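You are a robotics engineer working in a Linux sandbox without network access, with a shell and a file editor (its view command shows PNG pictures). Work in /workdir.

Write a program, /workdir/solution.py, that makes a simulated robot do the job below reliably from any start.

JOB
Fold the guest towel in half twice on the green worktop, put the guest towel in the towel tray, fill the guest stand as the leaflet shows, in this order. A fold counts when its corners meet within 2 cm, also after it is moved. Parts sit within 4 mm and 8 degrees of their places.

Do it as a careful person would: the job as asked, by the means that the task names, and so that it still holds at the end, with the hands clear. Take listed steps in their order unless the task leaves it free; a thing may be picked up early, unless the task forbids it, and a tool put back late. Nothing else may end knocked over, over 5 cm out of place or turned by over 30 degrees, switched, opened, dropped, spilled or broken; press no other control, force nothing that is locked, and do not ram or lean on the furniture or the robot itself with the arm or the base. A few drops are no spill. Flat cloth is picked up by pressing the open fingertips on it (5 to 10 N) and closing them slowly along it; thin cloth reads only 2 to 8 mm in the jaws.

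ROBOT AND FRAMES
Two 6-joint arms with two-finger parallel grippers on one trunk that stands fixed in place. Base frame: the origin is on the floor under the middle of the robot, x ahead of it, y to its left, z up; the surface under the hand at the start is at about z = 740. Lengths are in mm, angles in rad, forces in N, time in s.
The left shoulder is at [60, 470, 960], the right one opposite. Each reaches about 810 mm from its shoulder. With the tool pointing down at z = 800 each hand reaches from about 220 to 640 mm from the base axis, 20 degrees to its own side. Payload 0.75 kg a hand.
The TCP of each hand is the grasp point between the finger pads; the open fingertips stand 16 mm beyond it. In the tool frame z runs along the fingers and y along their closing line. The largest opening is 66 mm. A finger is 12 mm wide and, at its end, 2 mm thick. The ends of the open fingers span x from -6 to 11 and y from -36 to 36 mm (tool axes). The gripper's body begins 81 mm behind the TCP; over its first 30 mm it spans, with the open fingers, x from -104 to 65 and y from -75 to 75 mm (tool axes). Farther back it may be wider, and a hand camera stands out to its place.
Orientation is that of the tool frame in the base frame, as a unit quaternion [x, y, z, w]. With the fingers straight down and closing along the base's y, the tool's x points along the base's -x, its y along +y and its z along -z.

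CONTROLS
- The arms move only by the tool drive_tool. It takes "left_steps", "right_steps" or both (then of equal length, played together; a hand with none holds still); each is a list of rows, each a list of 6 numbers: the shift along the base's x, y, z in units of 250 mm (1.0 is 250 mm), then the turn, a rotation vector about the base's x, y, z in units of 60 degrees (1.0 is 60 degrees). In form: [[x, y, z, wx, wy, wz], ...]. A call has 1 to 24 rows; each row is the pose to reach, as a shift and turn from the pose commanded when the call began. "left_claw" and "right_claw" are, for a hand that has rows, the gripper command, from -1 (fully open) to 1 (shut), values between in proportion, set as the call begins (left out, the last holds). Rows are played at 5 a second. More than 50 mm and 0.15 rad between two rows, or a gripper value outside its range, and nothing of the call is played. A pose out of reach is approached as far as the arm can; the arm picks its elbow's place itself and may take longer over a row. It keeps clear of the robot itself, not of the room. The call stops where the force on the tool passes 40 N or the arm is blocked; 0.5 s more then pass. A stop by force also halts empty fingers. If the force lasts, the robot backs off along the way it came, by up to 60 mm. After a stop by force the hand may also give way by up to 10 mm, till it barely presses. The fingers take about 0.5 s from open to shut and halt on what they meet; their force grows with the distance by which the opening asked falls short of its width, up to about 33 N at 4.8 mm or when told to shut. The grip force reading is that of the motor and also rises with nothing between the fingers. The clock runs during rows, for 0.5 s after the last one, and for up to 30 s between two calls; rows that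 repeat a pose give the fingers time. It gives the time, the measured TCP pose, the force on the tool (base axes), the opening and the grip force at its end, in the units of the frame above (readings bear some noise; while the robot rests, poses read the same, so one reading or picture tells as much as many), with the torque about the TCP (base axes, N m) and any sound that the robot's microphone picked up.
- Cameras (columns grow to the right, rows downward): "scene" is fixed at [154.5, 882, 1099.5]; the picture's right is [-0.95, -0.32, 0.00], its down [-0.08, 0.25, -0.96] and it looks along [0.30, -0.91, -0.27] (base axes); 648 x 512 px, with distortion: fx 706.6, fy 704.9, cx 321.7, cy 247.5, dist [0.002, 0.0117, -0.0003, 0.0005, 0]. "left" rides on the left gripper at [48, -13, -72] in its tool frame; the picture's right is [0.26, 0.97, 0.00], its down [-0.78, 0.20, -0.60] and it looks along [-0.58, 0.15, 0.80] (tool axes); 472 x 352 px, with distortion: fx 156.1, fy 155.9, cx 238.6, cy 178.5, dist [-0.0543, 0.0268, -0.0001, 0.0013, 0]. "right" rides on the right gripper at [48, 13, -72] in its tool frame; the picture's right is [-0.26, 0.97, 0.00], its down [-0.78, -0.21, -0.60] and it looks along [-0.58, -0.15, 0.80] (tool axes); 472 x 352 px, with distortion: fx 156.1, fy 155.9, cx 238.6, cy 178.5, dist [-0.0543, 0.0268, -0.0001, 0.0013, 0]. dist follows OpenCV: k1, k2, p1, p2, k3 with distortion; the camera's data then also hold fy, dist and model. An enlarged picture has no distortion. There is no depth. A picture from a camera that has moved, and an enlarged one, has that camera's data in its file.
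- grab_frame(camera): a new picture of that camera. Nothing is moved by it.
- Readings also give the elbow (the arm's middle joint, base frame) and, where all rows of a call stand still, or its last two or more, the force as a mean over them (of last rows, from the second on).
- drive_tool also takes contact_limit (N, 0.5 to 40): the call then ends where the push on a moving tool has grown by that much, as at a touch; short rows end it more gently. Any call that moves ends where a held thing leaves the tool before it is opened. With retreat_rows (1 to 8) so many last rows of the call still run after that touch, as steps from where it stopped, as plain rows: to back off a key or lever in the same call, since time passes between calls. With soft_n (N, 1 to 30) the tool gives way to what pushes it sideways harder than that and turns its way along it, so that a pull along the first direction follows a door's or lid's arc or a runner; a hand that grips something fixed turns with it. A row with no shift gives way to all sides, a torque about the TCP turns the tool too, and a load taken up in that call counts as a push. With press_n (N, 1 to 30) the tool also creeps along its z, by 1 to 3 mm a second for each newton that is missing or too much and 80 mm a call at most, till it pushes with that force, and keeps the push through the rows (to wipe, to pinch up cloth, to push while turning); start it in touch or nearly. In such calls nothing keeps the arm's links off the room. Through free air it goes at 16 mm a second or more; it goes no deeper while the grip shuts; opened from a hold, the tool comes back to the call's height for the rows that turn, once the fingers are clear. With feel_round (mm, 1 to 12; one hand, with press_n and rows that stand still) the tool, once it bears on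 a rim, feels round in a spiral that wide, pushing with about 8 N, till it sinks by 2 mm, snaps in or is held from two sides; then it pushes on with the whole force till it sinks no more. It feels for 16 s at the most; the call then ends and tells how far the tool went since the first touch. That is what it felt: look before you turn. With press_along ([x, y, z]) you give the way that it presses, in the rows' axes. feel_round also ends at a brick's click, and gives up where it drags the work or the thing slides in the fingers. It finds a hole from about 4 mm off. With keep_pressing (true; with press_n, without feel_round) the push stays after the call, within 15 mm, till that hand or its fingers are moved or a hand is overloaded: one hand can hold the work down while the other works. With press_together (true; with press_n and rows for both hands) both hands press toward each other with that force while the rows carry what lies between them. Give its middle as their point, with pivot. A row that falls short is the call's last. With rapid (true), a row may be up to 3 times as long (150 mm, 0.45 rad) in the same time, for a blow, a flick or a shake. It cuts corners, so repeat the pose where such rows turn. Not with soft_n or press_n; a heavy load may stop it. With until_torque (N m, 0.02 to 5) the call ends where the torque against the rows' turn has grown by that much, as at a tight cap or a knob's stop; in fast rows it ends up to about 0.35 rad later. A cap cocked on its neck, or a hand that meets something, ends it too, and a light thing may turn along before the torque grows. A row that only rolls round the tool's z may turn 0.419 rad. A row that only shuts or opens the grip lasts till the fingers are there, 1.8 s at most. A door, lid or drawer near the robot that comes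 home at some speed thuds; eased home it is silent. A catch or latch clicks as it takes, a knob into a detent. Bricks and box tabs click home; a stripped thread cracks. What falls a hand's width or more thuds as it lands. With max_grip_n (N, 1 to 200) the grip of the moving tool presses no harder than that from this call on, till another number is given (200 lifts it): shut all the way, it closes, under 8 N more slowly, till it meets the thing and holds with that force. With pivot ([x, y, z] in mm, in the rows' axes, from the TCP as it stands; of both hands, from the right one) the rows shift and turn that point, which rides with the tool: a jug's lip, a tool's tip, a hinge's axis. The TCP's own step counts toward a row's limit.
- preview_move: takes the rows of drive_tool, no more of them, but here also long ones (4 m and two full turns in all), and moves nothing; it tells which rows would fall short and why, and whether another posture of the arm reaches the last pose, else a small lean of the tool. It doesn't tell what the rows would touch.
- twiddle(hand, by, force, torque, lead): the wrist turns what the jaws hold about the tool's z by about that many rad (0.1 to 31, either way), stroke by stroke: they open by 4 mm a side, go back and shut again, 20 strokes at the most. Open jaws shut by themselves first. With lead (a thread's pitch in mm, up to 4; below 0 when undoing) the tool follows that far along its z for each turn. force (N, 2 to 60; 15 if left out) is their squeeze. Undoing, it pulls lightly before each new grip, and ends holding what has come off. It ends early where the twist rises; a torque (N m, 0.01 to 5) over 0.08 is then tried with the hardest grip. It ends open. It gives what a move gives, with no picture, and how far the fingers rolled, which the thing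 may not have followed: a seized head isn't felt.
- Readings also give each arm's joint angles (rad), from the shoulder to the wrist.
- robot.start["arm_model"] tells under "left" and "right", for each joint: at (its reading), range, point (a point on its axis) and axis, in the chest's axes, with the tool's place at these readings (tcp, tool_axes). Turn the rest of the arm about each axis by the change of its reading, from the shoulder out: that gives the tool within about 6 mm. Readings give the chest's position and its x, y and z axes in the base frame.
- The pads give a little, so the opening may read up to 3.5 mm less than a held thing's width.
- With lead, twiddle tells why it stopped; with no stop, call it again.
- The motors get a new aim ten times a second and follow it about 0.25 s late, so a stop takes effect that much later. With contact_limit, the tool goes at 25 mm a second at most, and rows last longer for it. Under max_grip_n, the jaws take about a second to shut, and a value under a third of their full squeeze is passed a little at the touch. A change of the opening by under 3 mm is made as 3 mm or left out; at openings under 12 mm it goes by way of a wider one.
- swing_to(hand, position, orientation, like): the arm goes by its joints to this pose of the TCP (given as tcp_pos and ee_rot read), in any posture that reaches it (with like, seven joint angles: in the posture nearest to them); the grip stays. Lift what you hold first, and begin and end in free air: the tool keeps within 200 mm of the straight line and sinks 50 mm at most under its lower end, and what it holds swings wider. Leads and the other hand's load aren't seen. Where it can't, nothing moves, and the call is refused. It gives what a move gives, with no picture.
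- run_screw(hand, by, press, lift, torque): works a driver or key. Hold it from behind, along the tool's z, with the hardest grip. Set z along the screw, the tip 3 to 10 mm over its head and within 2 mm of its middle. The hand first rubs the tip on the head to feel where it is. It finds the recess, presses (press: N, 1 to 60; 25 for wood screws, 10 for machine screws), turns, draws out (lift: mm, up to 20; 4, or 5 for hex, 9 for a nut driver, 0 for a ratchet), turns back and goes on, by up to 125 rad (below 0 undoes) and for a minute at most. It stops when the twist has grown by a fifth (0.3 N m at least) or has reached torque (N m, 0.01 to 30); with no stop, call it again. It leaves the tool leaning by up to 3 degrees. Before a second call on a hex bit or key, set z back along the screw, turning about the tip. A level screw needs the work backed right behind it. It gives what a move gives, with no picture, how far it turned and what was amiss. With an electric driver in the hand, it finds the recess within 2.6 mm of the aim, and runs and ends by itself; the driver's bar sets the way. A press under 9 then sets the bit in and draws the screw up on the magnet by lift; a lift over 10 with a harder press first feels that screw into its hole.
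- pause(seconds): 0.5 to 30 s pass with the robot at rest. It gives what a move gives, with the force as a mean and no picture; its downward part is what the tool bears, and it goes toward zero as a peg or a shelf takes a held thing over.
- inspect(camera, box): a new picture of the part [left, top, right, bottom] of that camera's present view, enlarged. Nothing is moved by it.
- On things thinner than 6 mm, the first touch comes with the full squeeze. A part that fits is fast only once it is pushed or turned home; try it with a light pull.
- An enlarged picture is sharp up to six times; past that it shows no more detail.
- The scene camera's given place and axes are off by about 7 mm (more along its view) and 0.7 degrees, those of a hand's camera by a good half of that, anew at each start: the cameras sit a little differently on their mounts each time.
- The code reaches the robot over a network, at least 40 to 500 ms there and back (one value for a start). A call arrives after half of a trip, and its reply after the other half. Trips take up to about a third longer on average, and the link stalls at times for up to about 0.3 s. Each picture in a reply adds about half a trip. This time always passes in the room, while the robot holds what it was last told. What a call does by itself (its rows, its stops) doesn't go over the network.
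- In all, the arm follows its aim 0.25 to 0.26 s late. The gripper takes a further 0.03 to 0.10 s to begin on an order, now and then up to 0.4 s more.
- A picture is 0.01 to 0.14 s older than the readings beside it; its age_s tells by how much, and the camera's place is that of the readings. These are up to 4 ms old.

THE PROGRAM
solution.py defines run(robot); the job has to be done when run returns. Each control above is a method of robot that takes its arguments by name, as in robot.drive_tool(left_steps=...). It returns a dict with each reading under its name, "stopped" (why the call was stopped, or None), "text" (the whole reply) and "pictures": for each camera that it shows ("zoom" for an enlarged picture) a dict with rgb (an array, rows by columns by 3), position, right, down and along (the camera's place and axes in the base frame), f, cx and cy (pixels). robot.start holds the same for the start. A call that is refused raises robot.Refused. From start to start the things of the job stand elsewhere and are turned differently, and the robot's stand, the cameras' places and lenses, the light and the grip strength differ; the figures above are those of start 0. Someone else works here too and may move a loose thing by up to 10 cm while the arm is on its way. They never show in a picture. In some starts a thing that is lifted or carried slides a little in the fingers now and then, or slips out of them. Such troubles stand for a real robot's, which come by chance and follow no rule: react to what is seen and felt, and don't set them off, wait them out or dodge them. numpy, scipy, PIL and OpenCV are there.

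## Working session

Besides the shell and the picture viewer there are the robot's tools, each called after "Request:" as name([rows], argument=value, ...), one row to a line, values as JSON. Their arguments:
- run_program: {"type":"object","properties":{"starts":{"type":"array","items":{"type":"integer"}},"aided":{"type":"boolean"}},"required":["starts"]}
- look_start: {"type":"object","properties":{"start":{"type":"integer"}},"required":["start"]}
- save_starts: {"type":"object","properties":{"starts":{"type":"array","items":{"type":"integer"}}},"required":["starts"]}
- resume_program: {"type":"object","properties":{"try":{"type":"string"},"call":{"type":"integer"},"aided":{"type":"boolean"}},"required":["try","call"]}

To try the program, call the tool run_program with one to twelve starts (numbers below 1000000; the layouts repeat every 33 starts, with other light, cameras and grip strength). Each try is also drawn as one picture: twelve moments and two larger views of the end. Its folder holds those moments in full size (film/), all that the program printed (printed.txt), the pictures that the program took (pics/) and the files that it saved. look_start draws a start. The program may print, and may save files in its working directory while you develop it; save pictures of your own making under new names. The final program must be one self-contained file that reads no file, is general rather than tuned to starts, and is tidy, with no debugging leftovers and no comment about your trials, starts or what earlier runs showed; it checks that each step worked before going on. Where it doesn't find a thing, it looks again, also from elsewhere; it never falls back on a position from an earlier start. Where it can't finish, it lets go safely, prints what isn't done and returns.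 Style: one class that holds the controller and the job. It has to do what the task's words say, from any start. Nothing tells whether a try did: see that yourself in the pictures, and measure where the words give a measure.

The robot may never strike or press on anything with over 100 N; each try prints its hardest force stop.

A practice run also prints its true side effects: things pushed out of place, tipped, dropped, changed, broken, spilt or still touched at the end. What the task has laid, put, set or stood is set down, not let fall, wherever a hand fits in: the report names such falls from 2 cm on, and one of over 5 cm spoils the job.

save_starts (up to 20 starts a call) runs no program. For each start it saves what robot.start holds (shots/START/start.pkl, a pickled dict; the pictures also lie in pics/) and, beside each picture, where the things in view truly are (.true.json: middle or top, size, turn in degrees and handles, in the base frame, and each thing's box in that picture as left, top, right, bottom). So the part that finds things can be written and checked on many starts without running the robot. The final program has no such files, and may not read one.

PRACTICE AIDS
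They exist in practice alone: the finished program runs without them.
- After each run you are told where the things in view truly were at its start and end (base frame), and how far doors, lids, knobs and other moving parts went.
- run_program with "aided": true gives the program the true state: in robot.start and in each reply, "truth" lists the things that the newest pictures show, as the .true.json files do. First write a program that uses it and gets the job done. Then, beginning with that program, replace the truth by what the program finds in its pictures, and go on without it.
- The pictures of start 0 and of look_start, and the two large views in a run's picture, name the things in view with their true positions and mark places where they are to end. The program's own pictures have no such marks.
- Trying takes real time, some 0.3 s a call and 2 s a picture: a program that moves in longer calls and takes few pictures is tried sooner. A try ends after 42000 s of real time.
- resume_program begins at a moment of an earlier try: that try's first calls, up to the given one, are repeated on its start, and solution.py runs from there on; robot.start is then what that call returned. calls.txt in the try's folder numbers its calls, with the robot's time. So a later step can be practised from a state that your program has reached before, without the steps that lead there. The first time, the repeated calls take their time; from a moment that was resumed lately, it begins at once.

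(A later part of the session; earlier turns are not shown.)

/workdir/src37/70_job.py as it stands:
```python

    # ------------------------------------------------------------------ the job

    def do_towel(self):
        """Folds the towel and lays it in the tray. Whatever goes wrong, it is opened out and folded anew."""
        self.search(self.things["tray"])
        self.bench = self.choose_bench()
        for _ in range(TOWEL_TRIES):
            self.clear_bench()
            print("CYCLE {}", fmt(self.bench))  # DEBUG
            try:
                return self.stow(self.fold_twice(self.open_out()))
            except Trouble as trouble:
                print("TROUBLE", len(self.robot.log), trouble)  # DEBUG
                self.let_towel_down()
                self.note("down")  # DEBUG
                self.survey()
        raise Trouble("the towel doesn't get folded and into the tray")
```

```bash
cd /workdir; cat src/60_towel.py
```

```text
    # ------------------------------------------------------------------ making room

    def choose_bench(self):
        """Where and along which heading to fold: clear of what stays put, with all grips within reach."""
        centres = box_points(np.arange(380, 541, 8.0), np.arange(-260, 101, 8.0), TABLE)
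        cloth = box_points(np.linspace(-120, 130, 11), np.linspace(-150, 150, 13), 5)
        options = []
        for way in np.arange(0.3, 1.01, 0.1):
            frame = turn(UP * way).T
            points = centres[:, None] + cloth @ frame
            margin = sample(self.ground.margin.astype(np.float32), to_cells(points)[..., ::-1])
            room = np.minimum(self.clearance(points, PARTS + ["towel"]), np.where(margin > 0, margin, -60)).min(1)
            merit = 40 * (1 - np.exp(-room / 25)) - 0.1 * length(centres - (430, -80, TABLE)) - 15 * abs(way - 0.6)
            merit -= 0.3 * np.maximum(length((centres + (78, 30, 0) @ frame - self.arms["left"].shoulder)[:, :2]) - 665, 0)
            for hand, place, heading_off, roll in (("left", (-90, 118), 0, 0.1), ("right", (-80, -118), 0, 0.1),
                                                   ("left", (90, 115), -np.pi / 2, 0.2), ("right", (-85, 135), -np.pi / 2, 0.2)):
                rot = self.hem_axes(way + heading_off, SIDES[hand], roll, 0.38)
                for lift in (0, 30):
                    merit -= 30 * ~self.reaches(hand, centres + at(place, lift) @ frame - TIP * rot[:, 2], rot)
            options.append(Bag(middle=centres[merit.argmax()], way=way, merit=merit.max(), room=room[merit.argmax()]))
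        return max(options, key=lambda option: option.merit)

    def out_of_the_way(self, points, thing, spare=15.0):
        """Whether the thing, at these points, is safe from the cloth and from the hands that fold it."""
        tall = thing.size[2] > 20
        local = np.abs((points - self.bench.middle) @ turn(UP * self.bench.way))[..., :2]
        gap = length(np.maximum(local - (110, 140), 0)) - (105 if tall else 55)
        swept = np.vstack([np.argwhere(self.ground.towel), to_cells(ring(0, 50, (0, HANGERS["left"][1]), (HANGERS["left"][0], 0)))])
        around = ndimage.distance_transform_edt(~paint(MAP_SHAPE, [swept[:, ::-1]])) * CELL
        cells = tuple(np.moveaxis(np.clip(to_cells(points).astype(int), 0, np.array(MAP_SHAPE) - 1), -1, 0))
        return np.minimum(gap, around[cells] - (45 if tall else 20)) > thing.size[1] + spare

    def clear_bench(self):
        """Sets the parts aside that stand where the towel is to be handled, as far as there is room for them."""
        def parked(thing):
            return thing.moves >= 3 or self.out_of_the_way(self.place_of(thing)[0], thing, 0)

        for _ in range(2 * len(PARTS)):
            worth = {thing.name: self.plan_parking(thing).worth + 0.1 * thing.size[2]
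                     for thing in map(self.things.get, PARTS) if thing.known and not parked(thing)}
            if max(worth.values(), default=-np.inf) == -np.inf:
                worth and print("LEFT STANDING", list(worth))  # DEBUG
                return
            thing = self.things[max(worth, key=worth.get)]
            self.bring(thing, lambda: parked(thing), lambda: self.plan_parking(thing))

    def plan_parking(self, thing):
        """A move out of the way or, failing that, to a spot from which the other hand can take over."""
        plan = self.plan_detour(thing, self.out_of_the_way)
        if plan.merit < -10:
            plan = self.plan_detour(thing)
            plan.worth -= 30
        return plan

    # ------------------------------------------------------------------ holding cloth

    @staticmethod
    def hem_axes(way, side, roll, tilt):
        """Fingers that close along a heading, the hand leaned back by `roll` and to its camera's side by `tilt`."""
        return turn(np.cross(heading(way), UP) * roll) @ tool_axes(way - side * np.pi / 2, tilt)

    def hem_pose(self, hand, tips, way, roll=0.0, tilt=0.3):
        """The pose with the fingertips at a point, leaned otherwise where reach or the crossbeam ask for it."""
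        for eased in np.arange(roll, roll - 0.7, -0.05):
            rot = self.hem_axes(way, SIDES[hand], eased, tilt)
            rot = self.within_reach(hand, tips - TIP * rot[:, 2], rot)[1]
            if self.reaches(hand, tips - TIP * rot[:, 2], rot, ARM_LENGTH):
                break
        return tips - TIP * rot[:, 2], rot

    def edge_pose(self, hand, edge, way, opening, roll, tilt):
        """The pose with one fingertip on the worktop just outside an edge and the other on the cloth."""
        tips = edge + heading(way) * (opening / 2 * np.cos(roll) - 5) + UP * opening / 2 * np.sin(roll)
        pos, rot = self.hem_pose(hand, tips, way, roll, tilt)
        return pos + UP * 6 * abs(rot[2, 0]), rot

    def top_pose(self, hand, point, yaws, opening):
        """The pose with both fingertips on the cloth, at the first of these yaws that can be had."""
        skip = ["towel"] + ["tray"] * int(self.inside_tray(point) > 45)
        for yaw in yaws:
            for tilt in np.arange(0, 0.76, 0.04):
                rot = tool_axes(yaw, tilt)
                pos = at(point, TABLE + 6 * np.sin(tilt)) - TIP * rot[:, 2]
                if (self.reaches(hand, pos + np.outer((0, 40), UP), rot).all()
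                        and self.hand_clearance(pos + 5 * UP, rot, opening, skip) > 0):
                    return pos, rot
        return None

    def holds_cloth(self, hand):
        return 0.5 < self.width(hand) < 25

    def pinch(self, poses, opening, hover=18, scoop=()):
        """Presses the fingertips down, shuts them and lifts. Lets go again unless every hand has cloth.

        For several layers the lower finger scoops along the worktop first, in stages of (opening, advance).
        """
        def above(*heights):
            return {hand: [(pos + UP * height, rot) for height in heights] for hand, (pos, rot) in poses.items()}

        self.follow(above(hover + 17, hover), grip=dict.fromkeys(poses, opening), hold=1, max_grip_n=FULL_GRIP)
        self.settle({hand: way[0] for hand, way in above(hover).items()}, 1.5)
        self.follow(above(hover / 3), pace=6, hold=1)
        self.stay(poses, 7, press_n=7, press_along=[0, 0, -1])
        self.note("pressed", [(self.pose(h)[0] - poses[h][0]).round(1) for h in poses], pic=False)  # DEBUG
        for width, advance in scoop:
            shifts = {hand: advance * unit(at(rot[:, 1] * rot[2, 1], 0)) for hand, (_, rot) in poses.items()}
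            self.stay(poses, 5, grip=width, shifts=shifts, press_n=7, press_along=[0, 0, -1])
        self.stay(poses, 3, grip=0, press_n=7, press_along=[0, 0, -1])
        try:
            self.carry(above(35), pace=15, hold=1)
            self.note("pinched")  # DEBUG
            return True
        except Trouble:
            self.note("missed")  # DEBUG
            self.follow(above(8), pace=15)
            self.stay(poses, 2, grip=opening + 6)
            self.follow(above(50))
            return False

    def carry(self, paths, **options):
        self.follow(paths, **options)
        if not all(map(self.holds_cloth, paths)):
            raise Trouble("the towel slipped out")

    def abreast(self, hem, span, *stages, aside=0.0):
        """Paths for the two hands side by side. A stage is (ahead of the hem, above the worktop, roll)."""
        ahead, left = heading(hem.way), heading(hem.way + np.pi / 2)
        return {hand: [self.hem_pose(hand, hem.middle + left * (side * span / 2 + aside) + ahead * far + UP * high, hem.way, roll)
                       for far, high, roll in stages] for hand, side in SIDES.items()}

    def bench_line(self, ahead, left=0.0):
        return Bag(middle=self.bench.middle + turn(UP * self.bench.way) @ (ahead, left, 0), way=self.bench.way)

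    def let_towel_down(self):
        """Lays down the cloth that the hands still hold, drawn out so that its lower end lies free, and opens them."""
        holders = [hand for hand in HANDS if self.bench and self.holds_cloth(hand)]
        if not holders:
            return
        self.rest(*[hand for hand in HANDS if hand not in holders])
        paths = {}
        for hand in holders:
            pos, rot = self.pose(hand)
            if len(holders) == 1 and pos[2] > TABLE + 70:
                points = [self.bench_line(far).middle + UP * high for far, high in ((-120, 500), (-90, 380), (100, 150), (70, 50))]
                paths[hand] = [self.within_reach(hand, point, tool_axes(self.outward(hand, point))) for point in points]
            else:
                lowered = at(pos, min(pos[2], TABLE + 70))
                paths[hand] = [self.within_reach(hand, lowered, tool_axes(bearing(rot[:, 1]) - np.pi / 2, 0.35))]
        try:
            self.follow(paths, pace=25)
        finally:
            self.stay(holders, 2, grip=OPEN)

    # ------------------------------------------------------------------ opening the towel out

    def heap_end(self, earlier=None):
        """The towel's middle, and a pose to pinch it just inside the end that sticks out most and that the right hand gets at."""
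        points = MAP_POINTS[self.ground.towel]
        if not len(points):
            raise Trouble("the towel isn't to be seen")
        middle = at(points.mean(0), TABLE)
        worth = length(points - middle[:2] + (25, 0)) + (0 if earlier is None else 25 * (length(points - earlier[:2]) < 40))
        for _ in range(8):
            tip = at(points[worth.argmax()], TABLE)
            inward = unit(at(points[length(points - tip[:2]) < 80].mean(0), TABLE) - tip)
            pose = self.top_pose("right", tip + 45 * inward, self.outward("right", tip) + np.array([0, 0.6, -0.6]), 56)
            if pose:
                return Bag(middle=middle, tip=tip, inward=inward, pose=pose)
            worth[length(points - tip[:2]) < 60] = 0
        raise Trouble("the towel is out of reach")

    def take_heap(self):
        """The right hand takes the towel, however it lies, by one of its ends. Returns the towel's middle."""
        self.rest("left")
        for attempt in range(6):
            end = self.heap_end()
            self.travel({"right": self.viewpoint("right", end.tip + 45 * end.inward, 130)}, grip={"right": OPEN})
            seen = self.see_towel("right", CLOTH + 4) is not None
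            before, end = end, self.heap_end(end.tip)
            if not seen or length(end.tip - before.tip) > 25 + 40 * attempt:
                self.travel({"right": self.viewpoint("right", end.middle, 280)})
                self.see_towel("right", CLOTH + 4)
            elif self.pinch({"right": (end.pose[0] + end.inward * (0, 8, -6)[attempt % 3], end.pose[1])}, 56, 26):
                return end.middle
        raise Trouble("the fingers don't get hold of the towel")

    def hang_up(self, hand, middle):
        """Lifts the towel over its middle, so that it sweeps over nothing, till it hangs free."""
        pos, hanger = self.pose(hand)[0], HANGERS[hand]
        points = pos + 55 * UP, at(middle, TABLE + 260), at((middle + hanger) / 2, TABLE + 480), hanger
        self.rest(OTHER[hand])
        self.carry({hand: [self.hanging_pose(hand, point) for point in points]})

    def hanging_pose(self, hand, pos, tilt=0.3, twist=0.0):
        """A pose for the upper hand, leaned no farther than its wrist can steer."""
        yaw = self.outward(hand, pos) + twist
        while tilt > 0.8 and self.wrist_bend(hand, pos, tool_axes(yaw, tilt)) < 0.3:
            tilt -= 0.05
        return self.within_reach(hand, pos, tool_axes(yaw, tilt))

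    def take_lowest_point(self, hand):
        """Takes the lowest point of the hanging towel, from the side and from below. Returns how far down it was.

        After a miss the towel is turned, so that the fingers meet the faces of the corner and not its edges.
        """
        def pose(back, aside, up, tilt=1.5):
            return tip + turn(UP * way) @ (-back, aside * SIDES[hand], up), tool_axes(way, tilt)

        def sight(station, *region):
            self.follow({hand: [pose(*station)]}, hold=4, grip={hand: OPEN}, max_grip_n=FULL_GRIP)
            return self.lowest_ray(hand, *region)

        holder, way = OTHER[hand], -SIDES[hand] * np.pi / 2
        for attempt, twist in enumerate((0, 0.75, -0.75, 0.3, -0.3)):
            tip = at(HANGERS[holder], TABLE + 230)
            self.follow({hand: [pose(210, 30, 30, 1.5 if attempt else 0.8)]}, grip={hand: OPEN}, pace=40)
            if attempt:
                self.carry({holder: [self.hanging_pose(holder, self.pose(holder)[0], 1.5, twist)]}, hold=4)
            for _ in range(5):
                origin, ray = sight((170, -35, 15), self.pose(holder)[0], 380, 140)
                point = origin + ray * 242 / length(ray[:2])
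                if point[2] < tip[2] + 55:
                    break
                lower = self.pose(holder)[0] - UP * min(point[2] - tip[2], 110)
                self.carry({holder: [self.hanging_pose(holder, lower, 1.5 if attempt else 0.8, twist)]})
            tip, information = point, 0.15 * np.eye(3) - 0.145 * np.outer(ray, ray)
            pull = information @ tip
            for station in ((100, -85, 32), (80, 0, 32), (55, -5, 10)):
                if abs(tip[2] - TABLE - 240) > 100 or length((tip - HANGERS[holder])[:2]) > 150:
                    raise Trouble("the towel's lowest point isn't to be made out")
                origin, ray = sight(station, tip + 60 * UP, 50, 65)
                across = np.eye(3) - np.outer(ray, ray)
                information, pull = information + across, pull + across @ origin
                tip += np.clip(np.linalg.solve(information, pull) - tip, -70, 70)
                self.note("tip", tip, pic=None)  # DEBUG
            self.follow({hand: [pose(45, 0, -16), pose(0, 0, -16), pose(-2 * attempt, 0, 12 + 2 * attempt)]}, pace=15, hold=1)
            self.stay([hand], 3, grip=0)
            self.note("took", length(self.pose(holder)[0] - self.pose(hand)[0]))  # DEBUG
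            if not self.holds_cloth(holder):
                raise Trouble("the towel slipped out")
            if self.holds_cloth(hand):
                return length(self.pose(holder)[0] - self.pose(hand)[0])
        raise Trouble("the fingers miss the hanging towel")

    def draw_apart(self, low, goal, toward, slope, axes):
        """Takes the lower hand to a goal while the upper one swings down round it by `slope`, toward a heading."""
        poses = {hand: self.pose(hand) for hand in (low, OTHER[low])}
        reach = max(length(poses["left"][0] - poses["right"][0]) - 10, 85)
        paths = {hand: [] for hand in poses}
        for part in np.linspace(0.2, 1, 5):
            first = poses[low][0] + (goal - poses[low][0]) * part
            second = first + (heading(toward) * np.sin(slope * part) + UP * np.cos(slope * part)) * reach
            for (hand, (_, rot)), pos in zip(poses.items(), (first, second)):
                paths[hand].append(self.within_reach(hand, pos, turn(rotvec(axes[hand] @ rot.T) * part) @ rot))
        self.carry(paths, hold=3)

    def take_diagonal(self, holder, by_corner):
        """Passes the towel from hand to hand by its lowest point till it hangs at full length, by opposite corners.

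        Returns the lower hand and the length of cloth between the hands.
        """
        for _ in range(10):
            hand, side = OTHER[holder], -SIDES[holder]
            drop = self.take_lowest_point(hand)
            if by_corner and drop > 395 and max(map(self.width, HANDS)) < 5:
                return hand, max(drop, 440)
            self.draw_apart(hand, HANGERS[hand], -side * np.pi / 2, 2.3,
                            {hand: tool_axes(-side * 1.05, 1.2), holder: tool_axes(side * 1.3, 0.9)})
            self.stay([holder], 3, grip=OPEN)
            holder, by_corner = hand, True
            self.note("passed")  # DEBUG
        raise Trouble("the towel doesn't fall open")

    def lay_diagonal(self, low, reach):
        """Draws the towel over the worktop by its diagonal, which lays the two free corners out. The right hand lets go."""
        def place(hand, far, high):
            return self.bench.middle + ahead * far + UP * high + right * ((hand == "right") * reach - 205)

        way = self.bench.way / 2
        ahead, right = heading(way), heading(way - np.pi / 2)
        axes = {"left": tool_axes(way - np.pi / 2, 0.6), "right": tool_axes(way + 1.1, 0.4)}
        self.draw_apart(low, place(low, -135, 320), way - SIDES[low] * np.pi / 2, np.pi / 2, axes)
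        self.carry({hand: [self.within_reach(hand, place(hand, *stage), axes[hand])
                           for stage in ((-130, 265), (-45, 215), (15, 155), (75, 90))] for hand in HANDS}, hold=1, pace=20)
        self.move("right", place("right", 75, 60) - 25 * right, hold=1)
        self.stay(["right"], 2, grip=OPEN)

    def take_free_corner(self):
        """The right hand takes the flat corner nearest to the one in the left hand. Returns how far apart they lay, or None."""
        way, held = self.bench.way / 2, self.pose("left")[0]
        for attempt in range(2):
            view = self.viewpoint("right", held + turn(UP * way) @ (-150, -140, 0), 200, way + 0.3 + 0.5 * attempt)
            self.travel({"right": view}, grip={"right": OPEN})
            corners = self.flat_corners(self.see_towel("right"))
            self.note("crown", [(int(length(c.tip - held)), round(c.flaw, 1)) for c in corners])  # DEBUG
            corners = [one for one in corners if 180 < length(one.tip - held) < LONG and one.flaw < 5
                       and one.inward @ heading(way) > 0.5]
            if corners:
                corner = min(corners, key=lambda one: length(one.tip - held))
                across = bearing(corner.inward) - np.pi / 4
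                pose = self.edge_pose("right", corner.tip + INSET * heading(across + np.pi / 2), across, 40, 0.1, 0.35)
                if self.pinch({"right": pose}, 40):
                    return length(corner.tip - held)
        return None

    def spread_out(self):
        """Hangs the towel by the two corners and lays its lower half out flat."""
        line, span = self.bench_line(-110), 228
        rising = self.abreast(line, span, (130, 200, 0), (-70, 425, 0))
        rising["right"][0] = self.abreast(line, 90, (20, 180, 0))["right"][0]
        self.carry(rising, hold=4)
        self.note("edge")  # DEBUG
        stages = (-70, 405, 0), (25, 367, 0), (110, 320, 0), (215, 170, 0), (225, 90, 0), (210, 35, 0)
        self.carry(self.abreast(line, span, *stages), pace=20, hold=1)
        self.stay(HANDS, 2, grip=50)
        self.follow(self.abreast(line, span, (190, 100, 0)))

    def open_out(self):
        """Gets the towel to lie with one short hem flat. Returns where that should be."""
        holder, middle = "right", self.take_heap()
        for attempt in range(4):
            self.hang_up(holder, middle)
            self.lay_diagonal(*self.take_diagonal(holder, attempt > 0))
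            apart = self.take_free_corner()
            if apart and apart < SHORT + 10:
                self.spread_out()
                return Bag(**vars(self.bench_line(-90)), width=SHORT)
            if apart:
                self.stay(["left"], 2, grip=OPEN)
            holder, middle = "right" if apart else "left", self.bench.middle
        raise Trouble("the towel doesn't open out")

    # ------------------------------------------------------------------ folding

    def look_down(self, middle, way):
        """Both hands' outlines of the towel, from its two sides."""
        self.follow(self.abreast(Bag(middle=middle, way=way), 230, (0, 190, 0)), hold=2, grip=dict.fromkeys(HANDS, OPEN))
        return [self.see_towel(hand) for hand in HANDS]

    def find_hem(self, hem):
        """The pair of clean corners, a hem's width apart, that is most like the hem expected."""
        outlines = self.look_down(hem.middle + 40 * heading(hem.way), hem.way)
        corners = [corner for outline in outlines for corner in self.flat_corners(outline)]
        self.note("dump", [(c.tip[:2].astype(int).tolist(), round(c.flaw, 1)) for c in corners])  # DEBUG
        options = []
        for left in corners:
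            for right in corners:
                found = self.hem_between(left.tip, right.tip)
                skew = max(abs(wrap(bearing(one.inward) - found.way + side * np.pi / 4)) for one, side in ((left, 1), (right, -1)))
                if abs(found.width - hem.width) < 18 and abs(wrap(found.way - hem.way)) < 0.7 and skew < 0.3:
                    options.append((left.flaw + right.flaw, found))
        if not options:
            raise Trouble("the towel's hem doesn't lie flat")
        return min(options, key=lambda option: option[0])[1]

    def take_hem(self, find, opening, roll, tilts, scoop=()):
        """Both hands take the hem that `find` gives, each close to a corner."""
        for _ in range(5):
            hem = find()
            span = hem.width - 2 * INSET
            self.follow(self.abreast(hem, max(span, 200), (15, 150, 0)))
            self.follow(self.abreast(hem, span + 20, (15, 75, 0)), hold=2, grip=dict.fromkeys(HANDS, opening))
            if self.see_hem(hem, 32):
                to_left = heading(hem.way + np.pi / 2) * (hem.width / 2 - INSET)
                if self.pinch({hand: self.edge_pose(hand, hem.middle + side * to_left, hem.way, opening, roll, tilt)
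                               for (hand, side), tilt in zip(SIDES.items(), tilts)}, opening, scoop=scoop):
                    return hem
        raise Trouble("the fingers don't get hold of the hem")

    def close_fold(self, foot, sense, roll, height, bite, aside, seers):
        """Brings the hem in the hands over to the lower corners, which lie at about `foot`, and lets go.

        With sense 1 the hands come from the far side, with -1 from the near side.
        """
        def paths(*stages):
            return self.abreast(foot, span, *[(sense * far, high, lean) for far, high, lean in stages], aside=aside)

        span = foot.width - 2 * INSET + 2
        for attempt in range(3):
            self.carry(paths((bite + 55 + 25 * attempt, 65 + 15 * attempt, 0.6 * roll)), pace=15, hold=2)
            if self.see_hem(foot, 60 + 10 * attempt, sense, seers):
                break
        else:
            raise Trouble("the lower corners don't lie flat")
        self.carry(paths((bite + 14, height + 18, roll)), pace=15, hold=2)
        self.see_hem(foot, 20, sense, seers)
        self.carry(paths((bite, height, roll)), pace=10, hold=1)
        self.note("end")  # DEBUG
        self.follow(paths((bite - 9, height + 3, roll)), grip=dict.fromkeys(HANDS, 18), hold=1)
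        span += 10
        self.follow(paths((bite - 22, height + 14, roll), (bite - 28, height + 50, roll)), pace=20, grip=dict.fromkeys(HANDS, 44))

    def first_fold(self, hem):
        """Hangs the towel by a hem, lays its lower half down and brings the hem back over it.

        The hem is laid a little aside, since the second fold shifts the inner layer against the outer one.
        """
        hem = self.take_hem(lambda: self.find_hem(hem), 36, 0.1, (0.35, 0.35))
        span, foot = hem.width - 2 * INSET, Bag(**vars(self.bench_line(-LONG / 4)), width=hem.width)
        self.carry(self.abreast(hem, span, (100, 210, 0), (100, 400, 0)))
        self.carry(self.abreast(foot, span, (-70, 400, 0), aside=-10), hold=5, pace=25)
        self.note("hang")  # DEBUG
        self.carry(self.abreast(foot, span, (30, 364, 0), (120, 322, 0), (245, 166, 0), (160, 120, 0.1)), pace=20)
        self.close_fold(foot, 1, roll=0.5, height=18, bite=22, aside=-10, seers=HANDS)
        return Bag(middle=foot.middle + heading(foot.way) * LONG / 4, way=foot.way)

    def second_fold(self, sheet):
        """Lifts the left edge, draws the towel in till the right edge is within reach, and lays the one on the other."""
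        def left_edge():
            self.measure_fold(sheet, HALVED, (10, 22))
            way = sheet.way - np.pi / 2
            return Bag(middle=sheet.middle - heading(way) * sheet.size[1] / 2, way=way, width=sheet.size[0])

        edge = self.take_hem(left_edge, 50, 0.3, (0.45, 0.2), scoop=((40, 4), (28, 2)))
        span, ahead = edge.width - 2 * INSET, heading(edge.way)
        for drawn in range(120, 200, 10):
            farthest = edge.middle + turn(UP * edge.way) @ (SHORT - 22 - drawn, span / 2, 0)
            if length((farthest - self.arms["left"].shoulder)[:2]) < 670:
                break
        foot = Bag(middle=edge.middle + ahead * (SHORT + 10 - drawn), way=edge.way, width=edge.width)
        self.carry(self.abreast(edge, span, (10, 70, 0), (105 - drawn, 150, 0)), pace=15, hold=1)
        self.note("hang", drawn)  # DEBUG
        self.carry(self.abreast(foot, span, (-140, 120, -0.1), (-105, 95, -0.15)), pace=15)
        self.close_fold(foot, -1, roll=-0.5, height=26, bite=29, aside=0, seers=["right"])
        return Bag(middle=foot.middle - heading(foot.way) * SHORT / 4, way=foot.way + np.pi / 2)

    @staticmethod
    def check_fold(sheet, size, slack):
        """A folded towel has its proper size and fills its rectangle only if its corners meet."""
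        if (np.abs(sheet.size - size) > slack).any() or sheet.fill < 0.86:
            raise Trouble("the towel's corners don't meet")

    def measure_fold(self, sheet, size, slack):
        """Brings up to date where the folded towel lies, and checks the fold."""
        for _ in range(2):
            before = sheet.middle
            vars(sheet).update(vars(self.sheet(self.look_down(sheet.middle, sheet.way), sheet.way)))
            if length(sheet.middle - before) < 35:
                break
        self.note("sheet", sheet)  # DEBUG
        self.check_fold(sheet, size, slack)

    # ------------------------------------------------------------------ the tray

    def take_pack(self, pack):
        """The right hand lifts the folded towel by the end where its corners meet, all four layers in its fingers."""
        for _ in range(4):
            self.measure_fold(pack, QUARTERED, (10, 10))
            way = pack.way
            edge = pack.middle + turn(UP * way) @ (-pack.size[0] / 2, -8, 0)
            self.rest("left")
            self.follow(self.single_file(edge, way, (20, 110, 0)), hold=2)
            seen = self.sheet([self.see_towel("right", TABLE + 12)], way)
            self.note("close", pic=None)  # DEBUG
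            pose = self.edge_pose("right", edge, way, 60, 0.4, 0.0)
            if length(seen.middle - pack.middle) < 15 and self.pinch({"right": pose}, 60, 28, ((50, 5), (40, 4), (28, 0))):
                return self.carry(self.single_file(edge, way, (30, 50, 0.4), (80, 120, 0), (120, 225, 0)), pace=20, hold=2)
        raise Trouble("the fingers don't get hold of the folded towel")

    def single_file(self, origin, way, *stages):
        """A path for the right hand alone. A stage is (ahead of the origin, above it, roll)."""
        return {"right": [self.hem_pose("right", origin + heading(way) * far + UP * high, way, roll, 0.0)
                          for far, high, roll in stages]}

    def inside_tray(self, points):
        """How far these points are inside the tray's walls."""
        pos, rot = self.place_of(self.things["tray"])
        return (TRAY_INSIDE - np.abs((points[..., :2] - pos[:2]) @ rot[:2, :2])).min(-1)

    def stow(self, pack):
        """Draws the folded towel into the tray, and looks whether it lies inside and is still folded."""
        tray = self.things["tray"]
        self.take_pack(pack)
        self.note("lift")  # DEBUG
        for _ in range(3):
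            middle, rot = self.place_of(tray)
            way = bearing(rot[:, 1] * np.sign(rot[0, 1]))
            end = middle + heading(way) * (LONG / 4 + 12) + 4 * UP
            self.carry(self.single_file(end, way, (15, 225, 0)), pace=25, hold=4)
            self.look("right", ["tray"])
            self.note("over", self.place_of(tray)[0] - middle)  # DEBUG
            if length(self.place_of(tray)[0] - middle) < 8:
                break
        self.carry(self.single_file(end, way, (15, 178, 0), (-50, 148, 0.25), (-136, 60, 0.25), (-175, 22, 0.25)), pace=15, hold=2)
        self.stay(["right"], 2, grip=50)
        self.follow(self.single_file(end, way, (-183, 47, 0.25), (-190, 85, 0.25)), pace=20)
        self.travel({"right": self.viewpoint("right", middle, 240)}, grip={"right": OPEN})
        outline = self.see_towel("right", TABLE + 20)
        self.note("stowed", self.sheet([outline], way), self.inside_tray(outline.points).min())  # DEBUG
        self.check_fold(self.sheet([outline], way), QUARTERED, (14, 12))
        if self.inside_tray(outline.points).min() < -2:
            raise Trouble("the towel lies on the tray's rim")
```

```bash
cd /workdir; cat src/50_parts.py src/70_job.py src/30_survey.py
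```

```text
    # ------------------------------------------------------------------ planning the parts' moves

    def place_now(self, thing):
        support = next(iter(self.held), thing.seat[0] if thing.base > TABLE else None)
        return Bag(pos=self.place_of(thing)[0], yaw=self.estimate[thing.slots[2]], on=support)

    def seat_of(self, thing):
        support = self.things[thing.seat[0]]
        pos, rot = self.place_of(support)
        if support.turns and rot[0, 1] < 0:
            rot = rot @ turn(UP * np.pi)
        return Bag(pos=pos + rot @ thing.seat[1:], yaw=bearing(rot[:, 0]), on=support.name)

    @staticmethod
    def holding_pose(thing, pos, yaw, tilt):
        rot = tool_axes(yaw, tilt)
        return pos + UP * thing.pinch[0] + (thing.pinch[1] - TIP) * rot[:, 2], rot

    def grips(self, hand, thing, place, side, opening, tilts):
        """For each tilt, the merit and the yaw of the best way to hold the thing at this place."""
        outward = self.outward(hand, place.pos)
        turns = np.arange(-1.8, 1.81, 0.2)
        if thing.turns:
            turns = wrap(place.yaw + np.pi / 2 * (side + np.array([-1, 1])) - outward)
        poses = [[self.holding_pose(thing, place.pos, outward + yaw, tilt) for yaw in turns] for tilt in tilts]
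        pos, rot = (np.array([[pose[k] for pose in row] for row in poses]) for k in (0, 1))
        able = (np.abs(turns) < 2.2) & self.reaches(hand, pos, rot) & self.reaches(hand, pos + 70 * UP, rot)
        able &= self.wrist_bend(hand, pos, rot) > 0.2
        merit = np.full(able.shape, -np.inf)
        if able.any():
            gap = self.hand_clearance(pos[able], rot[able], opening, (thing.name, place.on))
            merit[able] = np.where(gap > 0, 12 * (1 - np.exp(-np.maximum(gap, 0) / 7)), gap - 20)
        end_on = (tilts < 0.2) * (thing.glossy and place.on is not None)
        merit -= 1.2 * np.abs(turns) ** 1.5 + (5 * np.abs(tilts - 0.35) + 12 * end_on)[:, None]
        return merit.max(1), outward + turns[merit.argmax(1)]

    def plan_move(self, thing, start, goal):
        """The best way for one hand to take the thing from one place to another. A merit under -10 rules it out."""
        best, held = Bag(merit=-np.inf), self.held.get(start.on)
        tilts = np.array([held.tilt + held.slip[3]]) if held else TILTS
        for hand in [start.on] if held else HANDS:
            if max(length(place.pos - self.arms[hand].shoulder) for place in (start, goal)) > 760:
                continue
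            for side in [held.side] if held else range(1 + thing.turns):
                width = 2 * thing.size[side]
                leaving, end_yaws = taking, yaws = self.grips(hand, thing, goal, side, min(width + 10, OPEN), tilts)
                if not held:
                    taking, yaws = self.grips(hand, thing, start, side, min(width + 20, OPEN), tilts)
                merit = np.minimum(taking, leaving) + 0.1 * (taking + leaving) - 2 * side
                k = merit.argmax()
                if merit[k] > best.merit:
                    best = Bag(merit=merit[k], hand=hand, width=width, tilt=tilts[k], yaw=yaws[k], end_yaw=end_yaws[k],
                               side=side, start=start, goal=goal)
        return best

    def plan_detour(self, thing, allowed=None):
        """A move to a free spot, if it can be, one from which the thing gets to its seat in one more move."""
        start, seat = self.place_now(thing), self.seat_of(thing)
        if seat.on != "stand":
            vessel = self.seat_of(self.things[seat.on])
            seat.pos = vessel.pos + thing.seat[1:]
        spots = np.dstack([MAP_POINTS, np.full(MAP_SHAPE, TABLE + 8)])[::8, ::8]
        room = np.minimum(self.clearance(spots, [thing.name]), self.ground.margin[::8, ::8] + 15)
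        room = np.minimum(room, ndimage.distance_transform_edt(~self.ground.towel[::8, ::8]) * 8 * CELL) - thing.size[1]
        near = {hand: length(spots[..., :2] - self.arms[hand].shoulder[:2]) for hand in HANDS}
        takers = [hand for hand in HANDS if length((start.pos - self.arms[hand].shoulder)[:2]) < 715]
        usable = (room > 22) & (self.ground.margin[::8, ::8] > 45) & (length(spots - start.pos) > 40)
        usable &= np.any([(near[hand] < 670) & (near[hand] > 210) for hand in takers], 0) & (length(spots[..., :2]) > 250)
        if allowed is not None:
            usable &= allowed(spots, thing)
        cost = (0.5 * np.abs(np.minimum(room, 75) - 42) + 0.01 * length(spots - start.pos) + 40 * (near["left"] > 660)
                + 0.15 * np.maximum(np.minimum(*near.values()) - 580, 0) + 0.6 * np.maximum(40 - room, 0)
                + 0.4 * np.maximum(300 - spots[..., 0], 0))
        cost[~usable] = np.inf
        best = Bag(merit=-np.inf, worth=-np.inf)
        for _ in range(14):
            if not np.isfinite(cost.min()) or best.worth > 5 - 0.2 * cost.min():
                break
            index = np.unravel_index(cost.argmin(), cost.shape)
            spot = Bag(pos=at(spots[index], TABLE), yaw=seat.yaw, on=None)
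            plan = self.plan_move(thing, start, spot)
            if plan.merit > -10:
                onward = self.plan_move(thing, spot, seat).merit
                plan.worth = min(plan.merit, max(onward, -8 if allowed else -30)) - 0.2 * cost.min()
                best = max(best, plan, key=lambda option: option.worth)
            cost[length(spots - spots[index]) < 45] = np.inf
        return best

    # ------------------------------------------------------------------ moving the parts

    def find_again(self, hand, thing):
        """Looks at the thing from here, and from higher up if it has gone. Returns how far it lay from its place."""
        before = self.place_of(thing)[0]
        view = self.look(hand, THINGS)
        if thing.name not in view.seen and not self.shows(view, thing):
            thing.known = False
            self.travel({hand: self.viewpoint(hand, before, 220)})
            self.look(hand, THINGS)
            raise Trouble(f"the {thing.name} wasn't where it had been")
        return length(self.place_of(thing)[0] - before)

    def pick(self, thing, plan):
        hand, opening = plan.hand, min(plan.width + 20, OPEN)

        def pose(lift):
            place = self.place_now(thing)
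            yaw = plan.yaw + thing.turns * wrap(place.yaw - plan.start.yaw, np.pi)
            return self.holding_pose(thing, place.pos + UP * lift, yaw, plan.tilt)

        self.rest(*[other for other in HANDS if other != hand])
        self.travel({hand: pose(TABLE + 115 - thing.base - thing.pinch[0])}, grip={hand: opening}, max_grip_n=PART_GRIP)
        if plan.start.on is None and self.find_again(hand, thing) > 8:
            raise Trouble(f"the {thing.name} has been moved")
        above = thing.size[2] - thing.pinch[0] + thing.pinch[1] + 14
        self.follow({hand: [pose(above)]}, hold=2)
        if plan.start.on is None and self.find_again(hand, thing) > 6:
            raise Trouble(f"the {thing.name} has been moved")
        self.settle({hand: pose(above - 4)}, 2.5, 2)
        self.follow({hand: [pose(4)]}, pace=12, hold=1)
        self.settle({hand: pose(0)}, 1.0, 3)
        self.stay([hand], 5, grip=0)
        if not -4.5 < self.width(hand) - plan.width < 3:
            raise Trouble(f"the fingers missed the {thing.name}")
        pos, rot = self.pose(hand)
        held = Bag(thing=thing, side=plan.side, tilt=np.arctan2(-rot[2, 0], -rot[2, 2]), yaw=np.pi / 2 * (1 - plan.side), slip=np.zeros(5), misses=0,
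                   pinch=(self.place_of(thing)[0] + UP * thing.pinch[0] - pos) @ rot * [1, 0, 1], width=self.width(hand))
        held.pos, held.rot = self.held_pose(held, held.slip)
        self.held[hand] = held
        thing.known = thing.seated = False

    def carrying_pose(self, hand, place, yaw, lift):
        """The tool's pose that holds the part upright over a place, however it sits in the fingers."""
        held = self.held[hand]
        if held.thing.turns:
            yaw += wrap(place.yaw - held.yaw - yaw, np.pi)
        rot = tool_axes(yaw, held.tilt + held.slip[3])
        return place.pos + UP * lift - rot @ held.pos, rot

    def check_hold(self, hand):
        if abs(self.width(hand) - self.held[hand].width) > 8:
            raise Trouble(f"the {self.held[hand].thing.name} slipped out")

    def put(self, thing, plan):
        hand, seating, beyond = plan.hand, plan.goal.on is not None, thing.pinch[0]

        def place():
            return self.seat_of(thing) if seating else plan.goal

        def pose(lift, aside=0.0):
            pos, rot = self.carrying_pose(hand, place(), plan.end_yaw, lift)
            return pos + aside, rot

        def lift_now():
            pos, rot = self.pose(hand)
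            return (pos + rot @ self.held[hand].pos - place().pos)[2]

        self.travel({hand: pose(TABLE + 108 - plan.goal.pos[2])}, pace=35)
        self.check_hold(hand)
        if seating and self.find_again(hand, self.things["stand"]) > 12:
            raise Trouble("the stand has been moved")
        if not seating:
            self.look(hand, THINGS)
            if self.clearance(plan.goal.pos + 8 * UP) < thing.size[1] + 10:
                raise Trouble("the spot is no longer free")
        rim = self.things[plan.goal.on].size[2] - thing.seat[3] if seating else 0
        for attempt in range(self.held[hand].misses if seating else 0, len(ASIDE)):
            aside = heading(plan.end_yaw + 2.4 * attempt) * ASIDE[attempt]
            self.follow({hand: [pose(rim + 14)]}, pace=20, hold=2)
            self.check_hold(hand)
            self.look(hand)
            if abs(self.held[hand].tilt + self.held[hand].slip[3] - plan.tilt) > 0.1:
                raise Trouble(f"the {thing.name} has turned in the fingers")
            self.settle({hand: pose(rim + 6, aside)}, 1.5, 2, beyond)
            if seating:
                self.look(hand)
                self.settle({hand: pose(rim + 3, aside)}, 0.6, 4, beyond)
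            self.follow({hand: [self.nudged(hand, *pose(max(rim - 7, 1), aside), beyond)]}, pace=3, hold=1)
            if not seating or lift_now() < rim - 3:
                self.stay([hand], 5 if seating else 3, press_n=5 if seating else 2, press_along=[0, 0, -1])
            print("   sunk", lift_now().round(1))  # DEBUG
            if not seating or lift_now() < 0.37 * rim:
                return self.release(hand, place())
            self.held[hand].misses += 1
        raise Trouble(f"the {thing.name} doesn't go into its place")

    def release(self, hand, place):
        """Lets go, and looks whether the part sits where it should."""
        held = self.held.pop(hand)
        thing, (pos, rot) = held.thing, self.pose(hand)
        self.assume(thing, Bag(pos=at(pos + rot @ held.pos, place.pos[2]), yaw=bearing(rot @ held.rot[:, 0])), 2.0)
        thing.seated = place.on is not None
        self.stay([hand], 3, grip=min(held.width + 12, OPEN))
        self.move(hand, pos + UP * 10, at(pos, TABLE + 125), rot=rot, pace=20, hold=2)
        view = self.look(hand)
        if thing.seated and not self.sits(view, thing):
            self.follow({hand: [self.within_reach(hand, at(pos + 25 * rot[:, 0], TABLE + 160), rot)]}, hold=2)
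            view = self.look(hand)
            if not self.sits(view, thing):
                self.unseat(view, thing)
                raise Trouble(f"the {thing.name} doesn't sit in its place")

    def sits(self, view, thing):
        seen_at = self.place_of(thing)[0]
        self.reseat()
        print("   put", thing.name in view.seen, (seen_at - self.place_of(thing)[0]).round(1))  # DEBUG
        there = thing.name in view.seen or thing.seat[0] == "stand" and self.shows(view, thing)
        return there and length(seen_at - self.place_of(thing)[0]) < 3.5

    def unseat(self, view, thing):
        """Notes that the part sits crooked on its place, or has gone from it."""
        seat = self.seat_of(thing)
        self.assume(thing, Bag(pos=seat.pos + 4 * UP, yaw=seat.yaw), 1.0)
        thing.seated = False
        if not self.shows(view, thing):
            thing.known, thing.base = False, TABLE

    def back_off(self):
        """Takes the hands up after a mishap, with the part if it is still held."""
        for hand in HANDS:
            if hand in self.held and abs(self.width(hand) - self.held[hand].width) > 8:
                self.held.pop(hand).thing.base = TABLE
            pos, rot = self.pose(hand)
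            if hand not in self.held and self.width(hand) < OPEN - 4:
                self.stay([hand], 3, grip=min(self.width(hand) + 12, OPEN))
            if pos[2] < TABLE + 120:
                self.follow({hand: [self.within_reach(hand, at(pos, TABLE + 140), rot)]}, pace=20)
        self.reseat()

    def bring(self, thing, done, choose):
        """Moves a part by the plans that `choose` gives until `done`, starting afresh after each mishap."""
        for _ in range(12):
            self.search(self.things["stand"])
            if not self.held:
                self.search(thing)
                if done():
                    return
            plan = choose()
            if plan.merit < -10:
                raise Trouble(f"there is no way to move the {thing.name}")
            print("PLAN", self.state["clock"], thing.name, plan.hand, round(plan.merit, 1), plan.tilt.round(2), plan.goal.on)  # DEBUG
            try:
                if not self.held:
                    self.pick(thing, plan)
                self.put(thing, plan)
                thing.moves += 1
            except Trouble as trouble:
                print("Trying again:", trouble)
                self.back_off()
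        raise Trouble(f"the {thing.name} doesn't get to its place")

    def seat_part(self, thing):
        def choose():
            plan = self.plan_move(thing, self.place_now(thing), self.seat_of(thing))
            if any(held.misses == len(ASIDE) for held in self.held.values()):
                return self.plan_detour(thing)
            if plan.merit < (-10 if thing.moves or self.held else 0):
                detour = self.plan_detour(thing)
                return detour if detour.worth > plan.merit - 3 else plan
            return plan

        thing.moves = 0
        self.bring(thing, lambda: thing.seated, choose)

    # ------------------------------------------------------------------ the job

    def get_ready(self):
        self.calibrate_fingers()
        self.survey()

    def do_towel(self):
        """Opens the towel out, however it lies, folds it twice and lays it in the tray."""
        self.search(self.things["tray"])
        self.bench = self.choose_bench()
        self.clear_bench()
        print("CYCLE {}", fmt(self.bench))  # DEBUG
        self.stow(self.second_fold(self.first_fold(self.open_out())))

    def fill_stand(self):
        """Seats the parts in the leaflet's order, then looks whether they are all still there."""
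        parts = [self.things[name] for name in PARTS]
        for thing in parts:
            self.seat_part(thing)
        stand = self.place_of(self.things["stand"])[0]
        hand = "left" if stand[1] > 0 else "right"
        doubtful = [thing for thing in parts if all(other.seat[0] != thing.name for other in parts)]
        self.rest(OTHER[hand])
        for height, yaw in ((200, 0), (160, 0.7), (160, -0.7)):
            self.travel({hand: self.viewpoint(hand, stand, height, self.outward(hand, stand) + yaw)}, grip={hand: OPEN})
            view = self.look(hand, ["stand"])
            self.reseat()
            doubtful = [thing for thing in doubtful if thing.name not in view.seen and not self.shows(view, thing)]
            print("FINAL", len(self.robot.log), [thing.name for thing in doubtful])  # DEBUG
            if not doubtful:
                return self.rest(*HANDS)
        for thing in doubtful:
            self.unseat(view, thing)
        raise Trouble(f"the {doubtful[0].name} isn't in its place")

    def free_hands(self):
        """Sets down whatever the hands hold, and takes them out of the way."""
        for held in list(self.held.values()):
            self.bring(held.thing, lambda: True, lambda: self.plan_detour(held.thing))
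        self.let_towel_down()
        self.rest(*HANDS)

    def persist(self, step, tries):
        """Whether a step could be done. After each mishap it starts over, with free hands and a fresh look round."""
        for attempt in range(tries):
            try:
                if attempt:
                    self.free_hands()
                    self.survey()
                step()
                return True
            except Trouble as trouble:
                print("TROUBLE", len(self.robot.log), end=" ")  # DEBUG
                print("Mishap:", trouble)
        return False

    def run(self):
        steps = [(self.get_ready, 3, "finding the things"),
                 (self.do_towel, TOWEL_TRIES, "folding the towel and putting it in the tray"),
                 (self.fill_stand, 3, "filling the stand")]
        while steps and self.persist(*steps[0][:2]):
            steps.pop(0)
        if steps:
            self.persist(self.free_hands, 3)
        print("Not done: " + "; ".join(name for _, _, name in steps) if steps else "The job is done.")

    # ------------------------------------------------------------------ looking round

    def calibrate_fingers(self):
        first = [self.develop(camera, picture) for camera, picture in self.robot.start["pictures"].items()]
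        for attempt in range(3):
            sightings = {hand: [] for hand in HANDS}
            for opening in (OPEN, 16):
                if abs(self.width("left") - opening) > 3:
                    self.stay(HANDS, 2, grip=opening)
                for hand in HANDS:
                    x, y = next(view.centre for view in first if view.camera == hand)
                    sightings[hand].append((self.picture(hand, (x - 82, y - 68, x + 76, y + 50)), self.width(hand)))
            if all([self.find_mount(hand, sightings[hand]) for hand in HANDS]):
                return
            self.follow({hand: [(self.pose(hand)[0] + [35, 0, 10], None)] for hand in HANDS}, hold=2)

    def look_from(self, left, right):
        self.travel({hand: (np.array(pos, float), tool_axes(*angles)) for hand, (pos, *angles) in zip(HANDS, (left, right))},
                    grip={hand: OPEN for hand in HANDS if hand not in self.held})
        return [self.look(hand, THINGS) for hand in HANDS]

    def viewpoint(self, hand, point, height, yaw=None):
        """A pose from which the hand's camera has a point on the worktop well in view."""
        yaw = self.outward(hand, point) if yaw is None else yaw
        for tilt in np.arange(-0.3, 0.9, 0.04):
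            pos = at(point, TABLE + height) - heading(yaw) * ((height + 70) * np.tan(tilt + 0.25) - 48)
            if (tilt > 0 or pos[0] < 270) and self.reaches(hand, pos, tool_axes(yaw, tilt)):
                break
        return pos, tool_axes(yaw, tilt)

    def survey(self):
        """Looks over the worktop from several sides, which also calibrates the arms."""
        self.rest(*HANDS)
        views = [self.look(camera, THINGS) for camera in ("scene", *HANDS)]
        for stations in SURVEY:
            views += self.look_from(*stations)
        for stations in FURTHER_LOOKS:
            if not all(thing.known for thing in self.things.values()):
                views += self.look_from(*stations)
        if not self.things["stand"].known:
            raise Trouble("the stand isn't to be seen")
        self.map_ground(views)

    def search(self, thing):
        for stations in SURVEY[::-1] + FURTHER_LOOKS:
            if not thing.known:
                self.look_from(*stations)
        if not thing.known:
            raise Trouble(f"the {thing.name} isn't to be seen")

    def map_ground(self, views):
        """Maps the worktop, and the heights of what has no model: the towel and the leaning leaflet."""
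        green, orange = np.zeros((2, *MAP_SHAPE), bool)
        for view in views:
            above = self.from_above(self.aim(view))
            near = length(MAP_POINTS - view.pos[:2]) < 2.6 * (view.pos[2] - TABLE)
            green |= ndimage.binary_opening(near & (above == LABEL["green"]), np.ones((5, 5)))
            orange |= near & (above == LABEL["orange"])
        towel = largest(ndimage.binary_opening(orange & ~green, np.ones((7, 7))))
        bare = largest(green | grow(towel | self.footprints(), 6))
        worktop = paint(MAP_SHAPE, [np.argwhere(bare)[:, ::-1]])
        stand = self.place_of(self.things["stand"])[0]
        behind = (MAP_POINTS[..., 0] > stand[0]) & (np.abs(MAP_POINTS[..., 1] - stand[1]) < 400)
        leaflet = np.maximum.accumulate(ndimage.binary_opening(behind & ~bare, np.ones((12, 25))), axis=0)
        self.ground = Bag(margin=ndimage.distance_transform_edt(np.pad(worktop & ~leaflet, 1))[1:-1, 1:-1] * CELL,
                          towel=towel, green=green,
                          leaflet=ndimage.maximum_filter(np.cumsum(leaflet, 0) * 2 * CELL, (13, 15)).clip(0, 270))

    def footprints(self):
        return paint(MAP_SHAPE, [to_cells(self.place_of(thing)[0] + thing.pieces[0] @ self.place_of(thing)[1].T)[:, ::-1]
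                                 for thing in self.things.values() if thing.known])

    def clearance(self, points, skip=()):
        """How far these points are from the things, the leaflet and the towel."""
        cells = tuple(np.moveaxis(np.clip(to_cells(points).astype(int), 0, np.array(MAP_SHAPE) - 1), -1, 0))
        relief = np.maximum(self.ground.leaflet[cells], 0 if "towel" in skip else 14 * self.ground.towel[cells])
        gaps = np.where(relief > 0, 0.5 * (points[..., 2] - TABLE - relief), 999.0)
        for thing in self.things.values():
            if thing.known and thing.name not in skip:
                pos, rot = self.place_of(thing)
                local = np.abs((points - pos) @ rot)
                if thing.turns:
                    beyond = local - thing.size
                else:
                    beyond = np.stack([length(local[..., :2]), local[..., 2]], -1) - thing.size[1:]
                gaps = np.minimum(gaps, length(np.maximum(beyond, 0)) + np.minimum(beyond.max(-1), 0))
        return gaps

    def hand_clearance(self, pos, rot, opening, skip=()):
        points = pos[..., None, :] + hand_shape(opening) @ np.swapaxes(rot, -1, -2)
        return np.minimum(self.clearance(points, skip).min(-1), points[..., FINGER_POINTS:, 2].min(-1) - TABLE - 4)
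```

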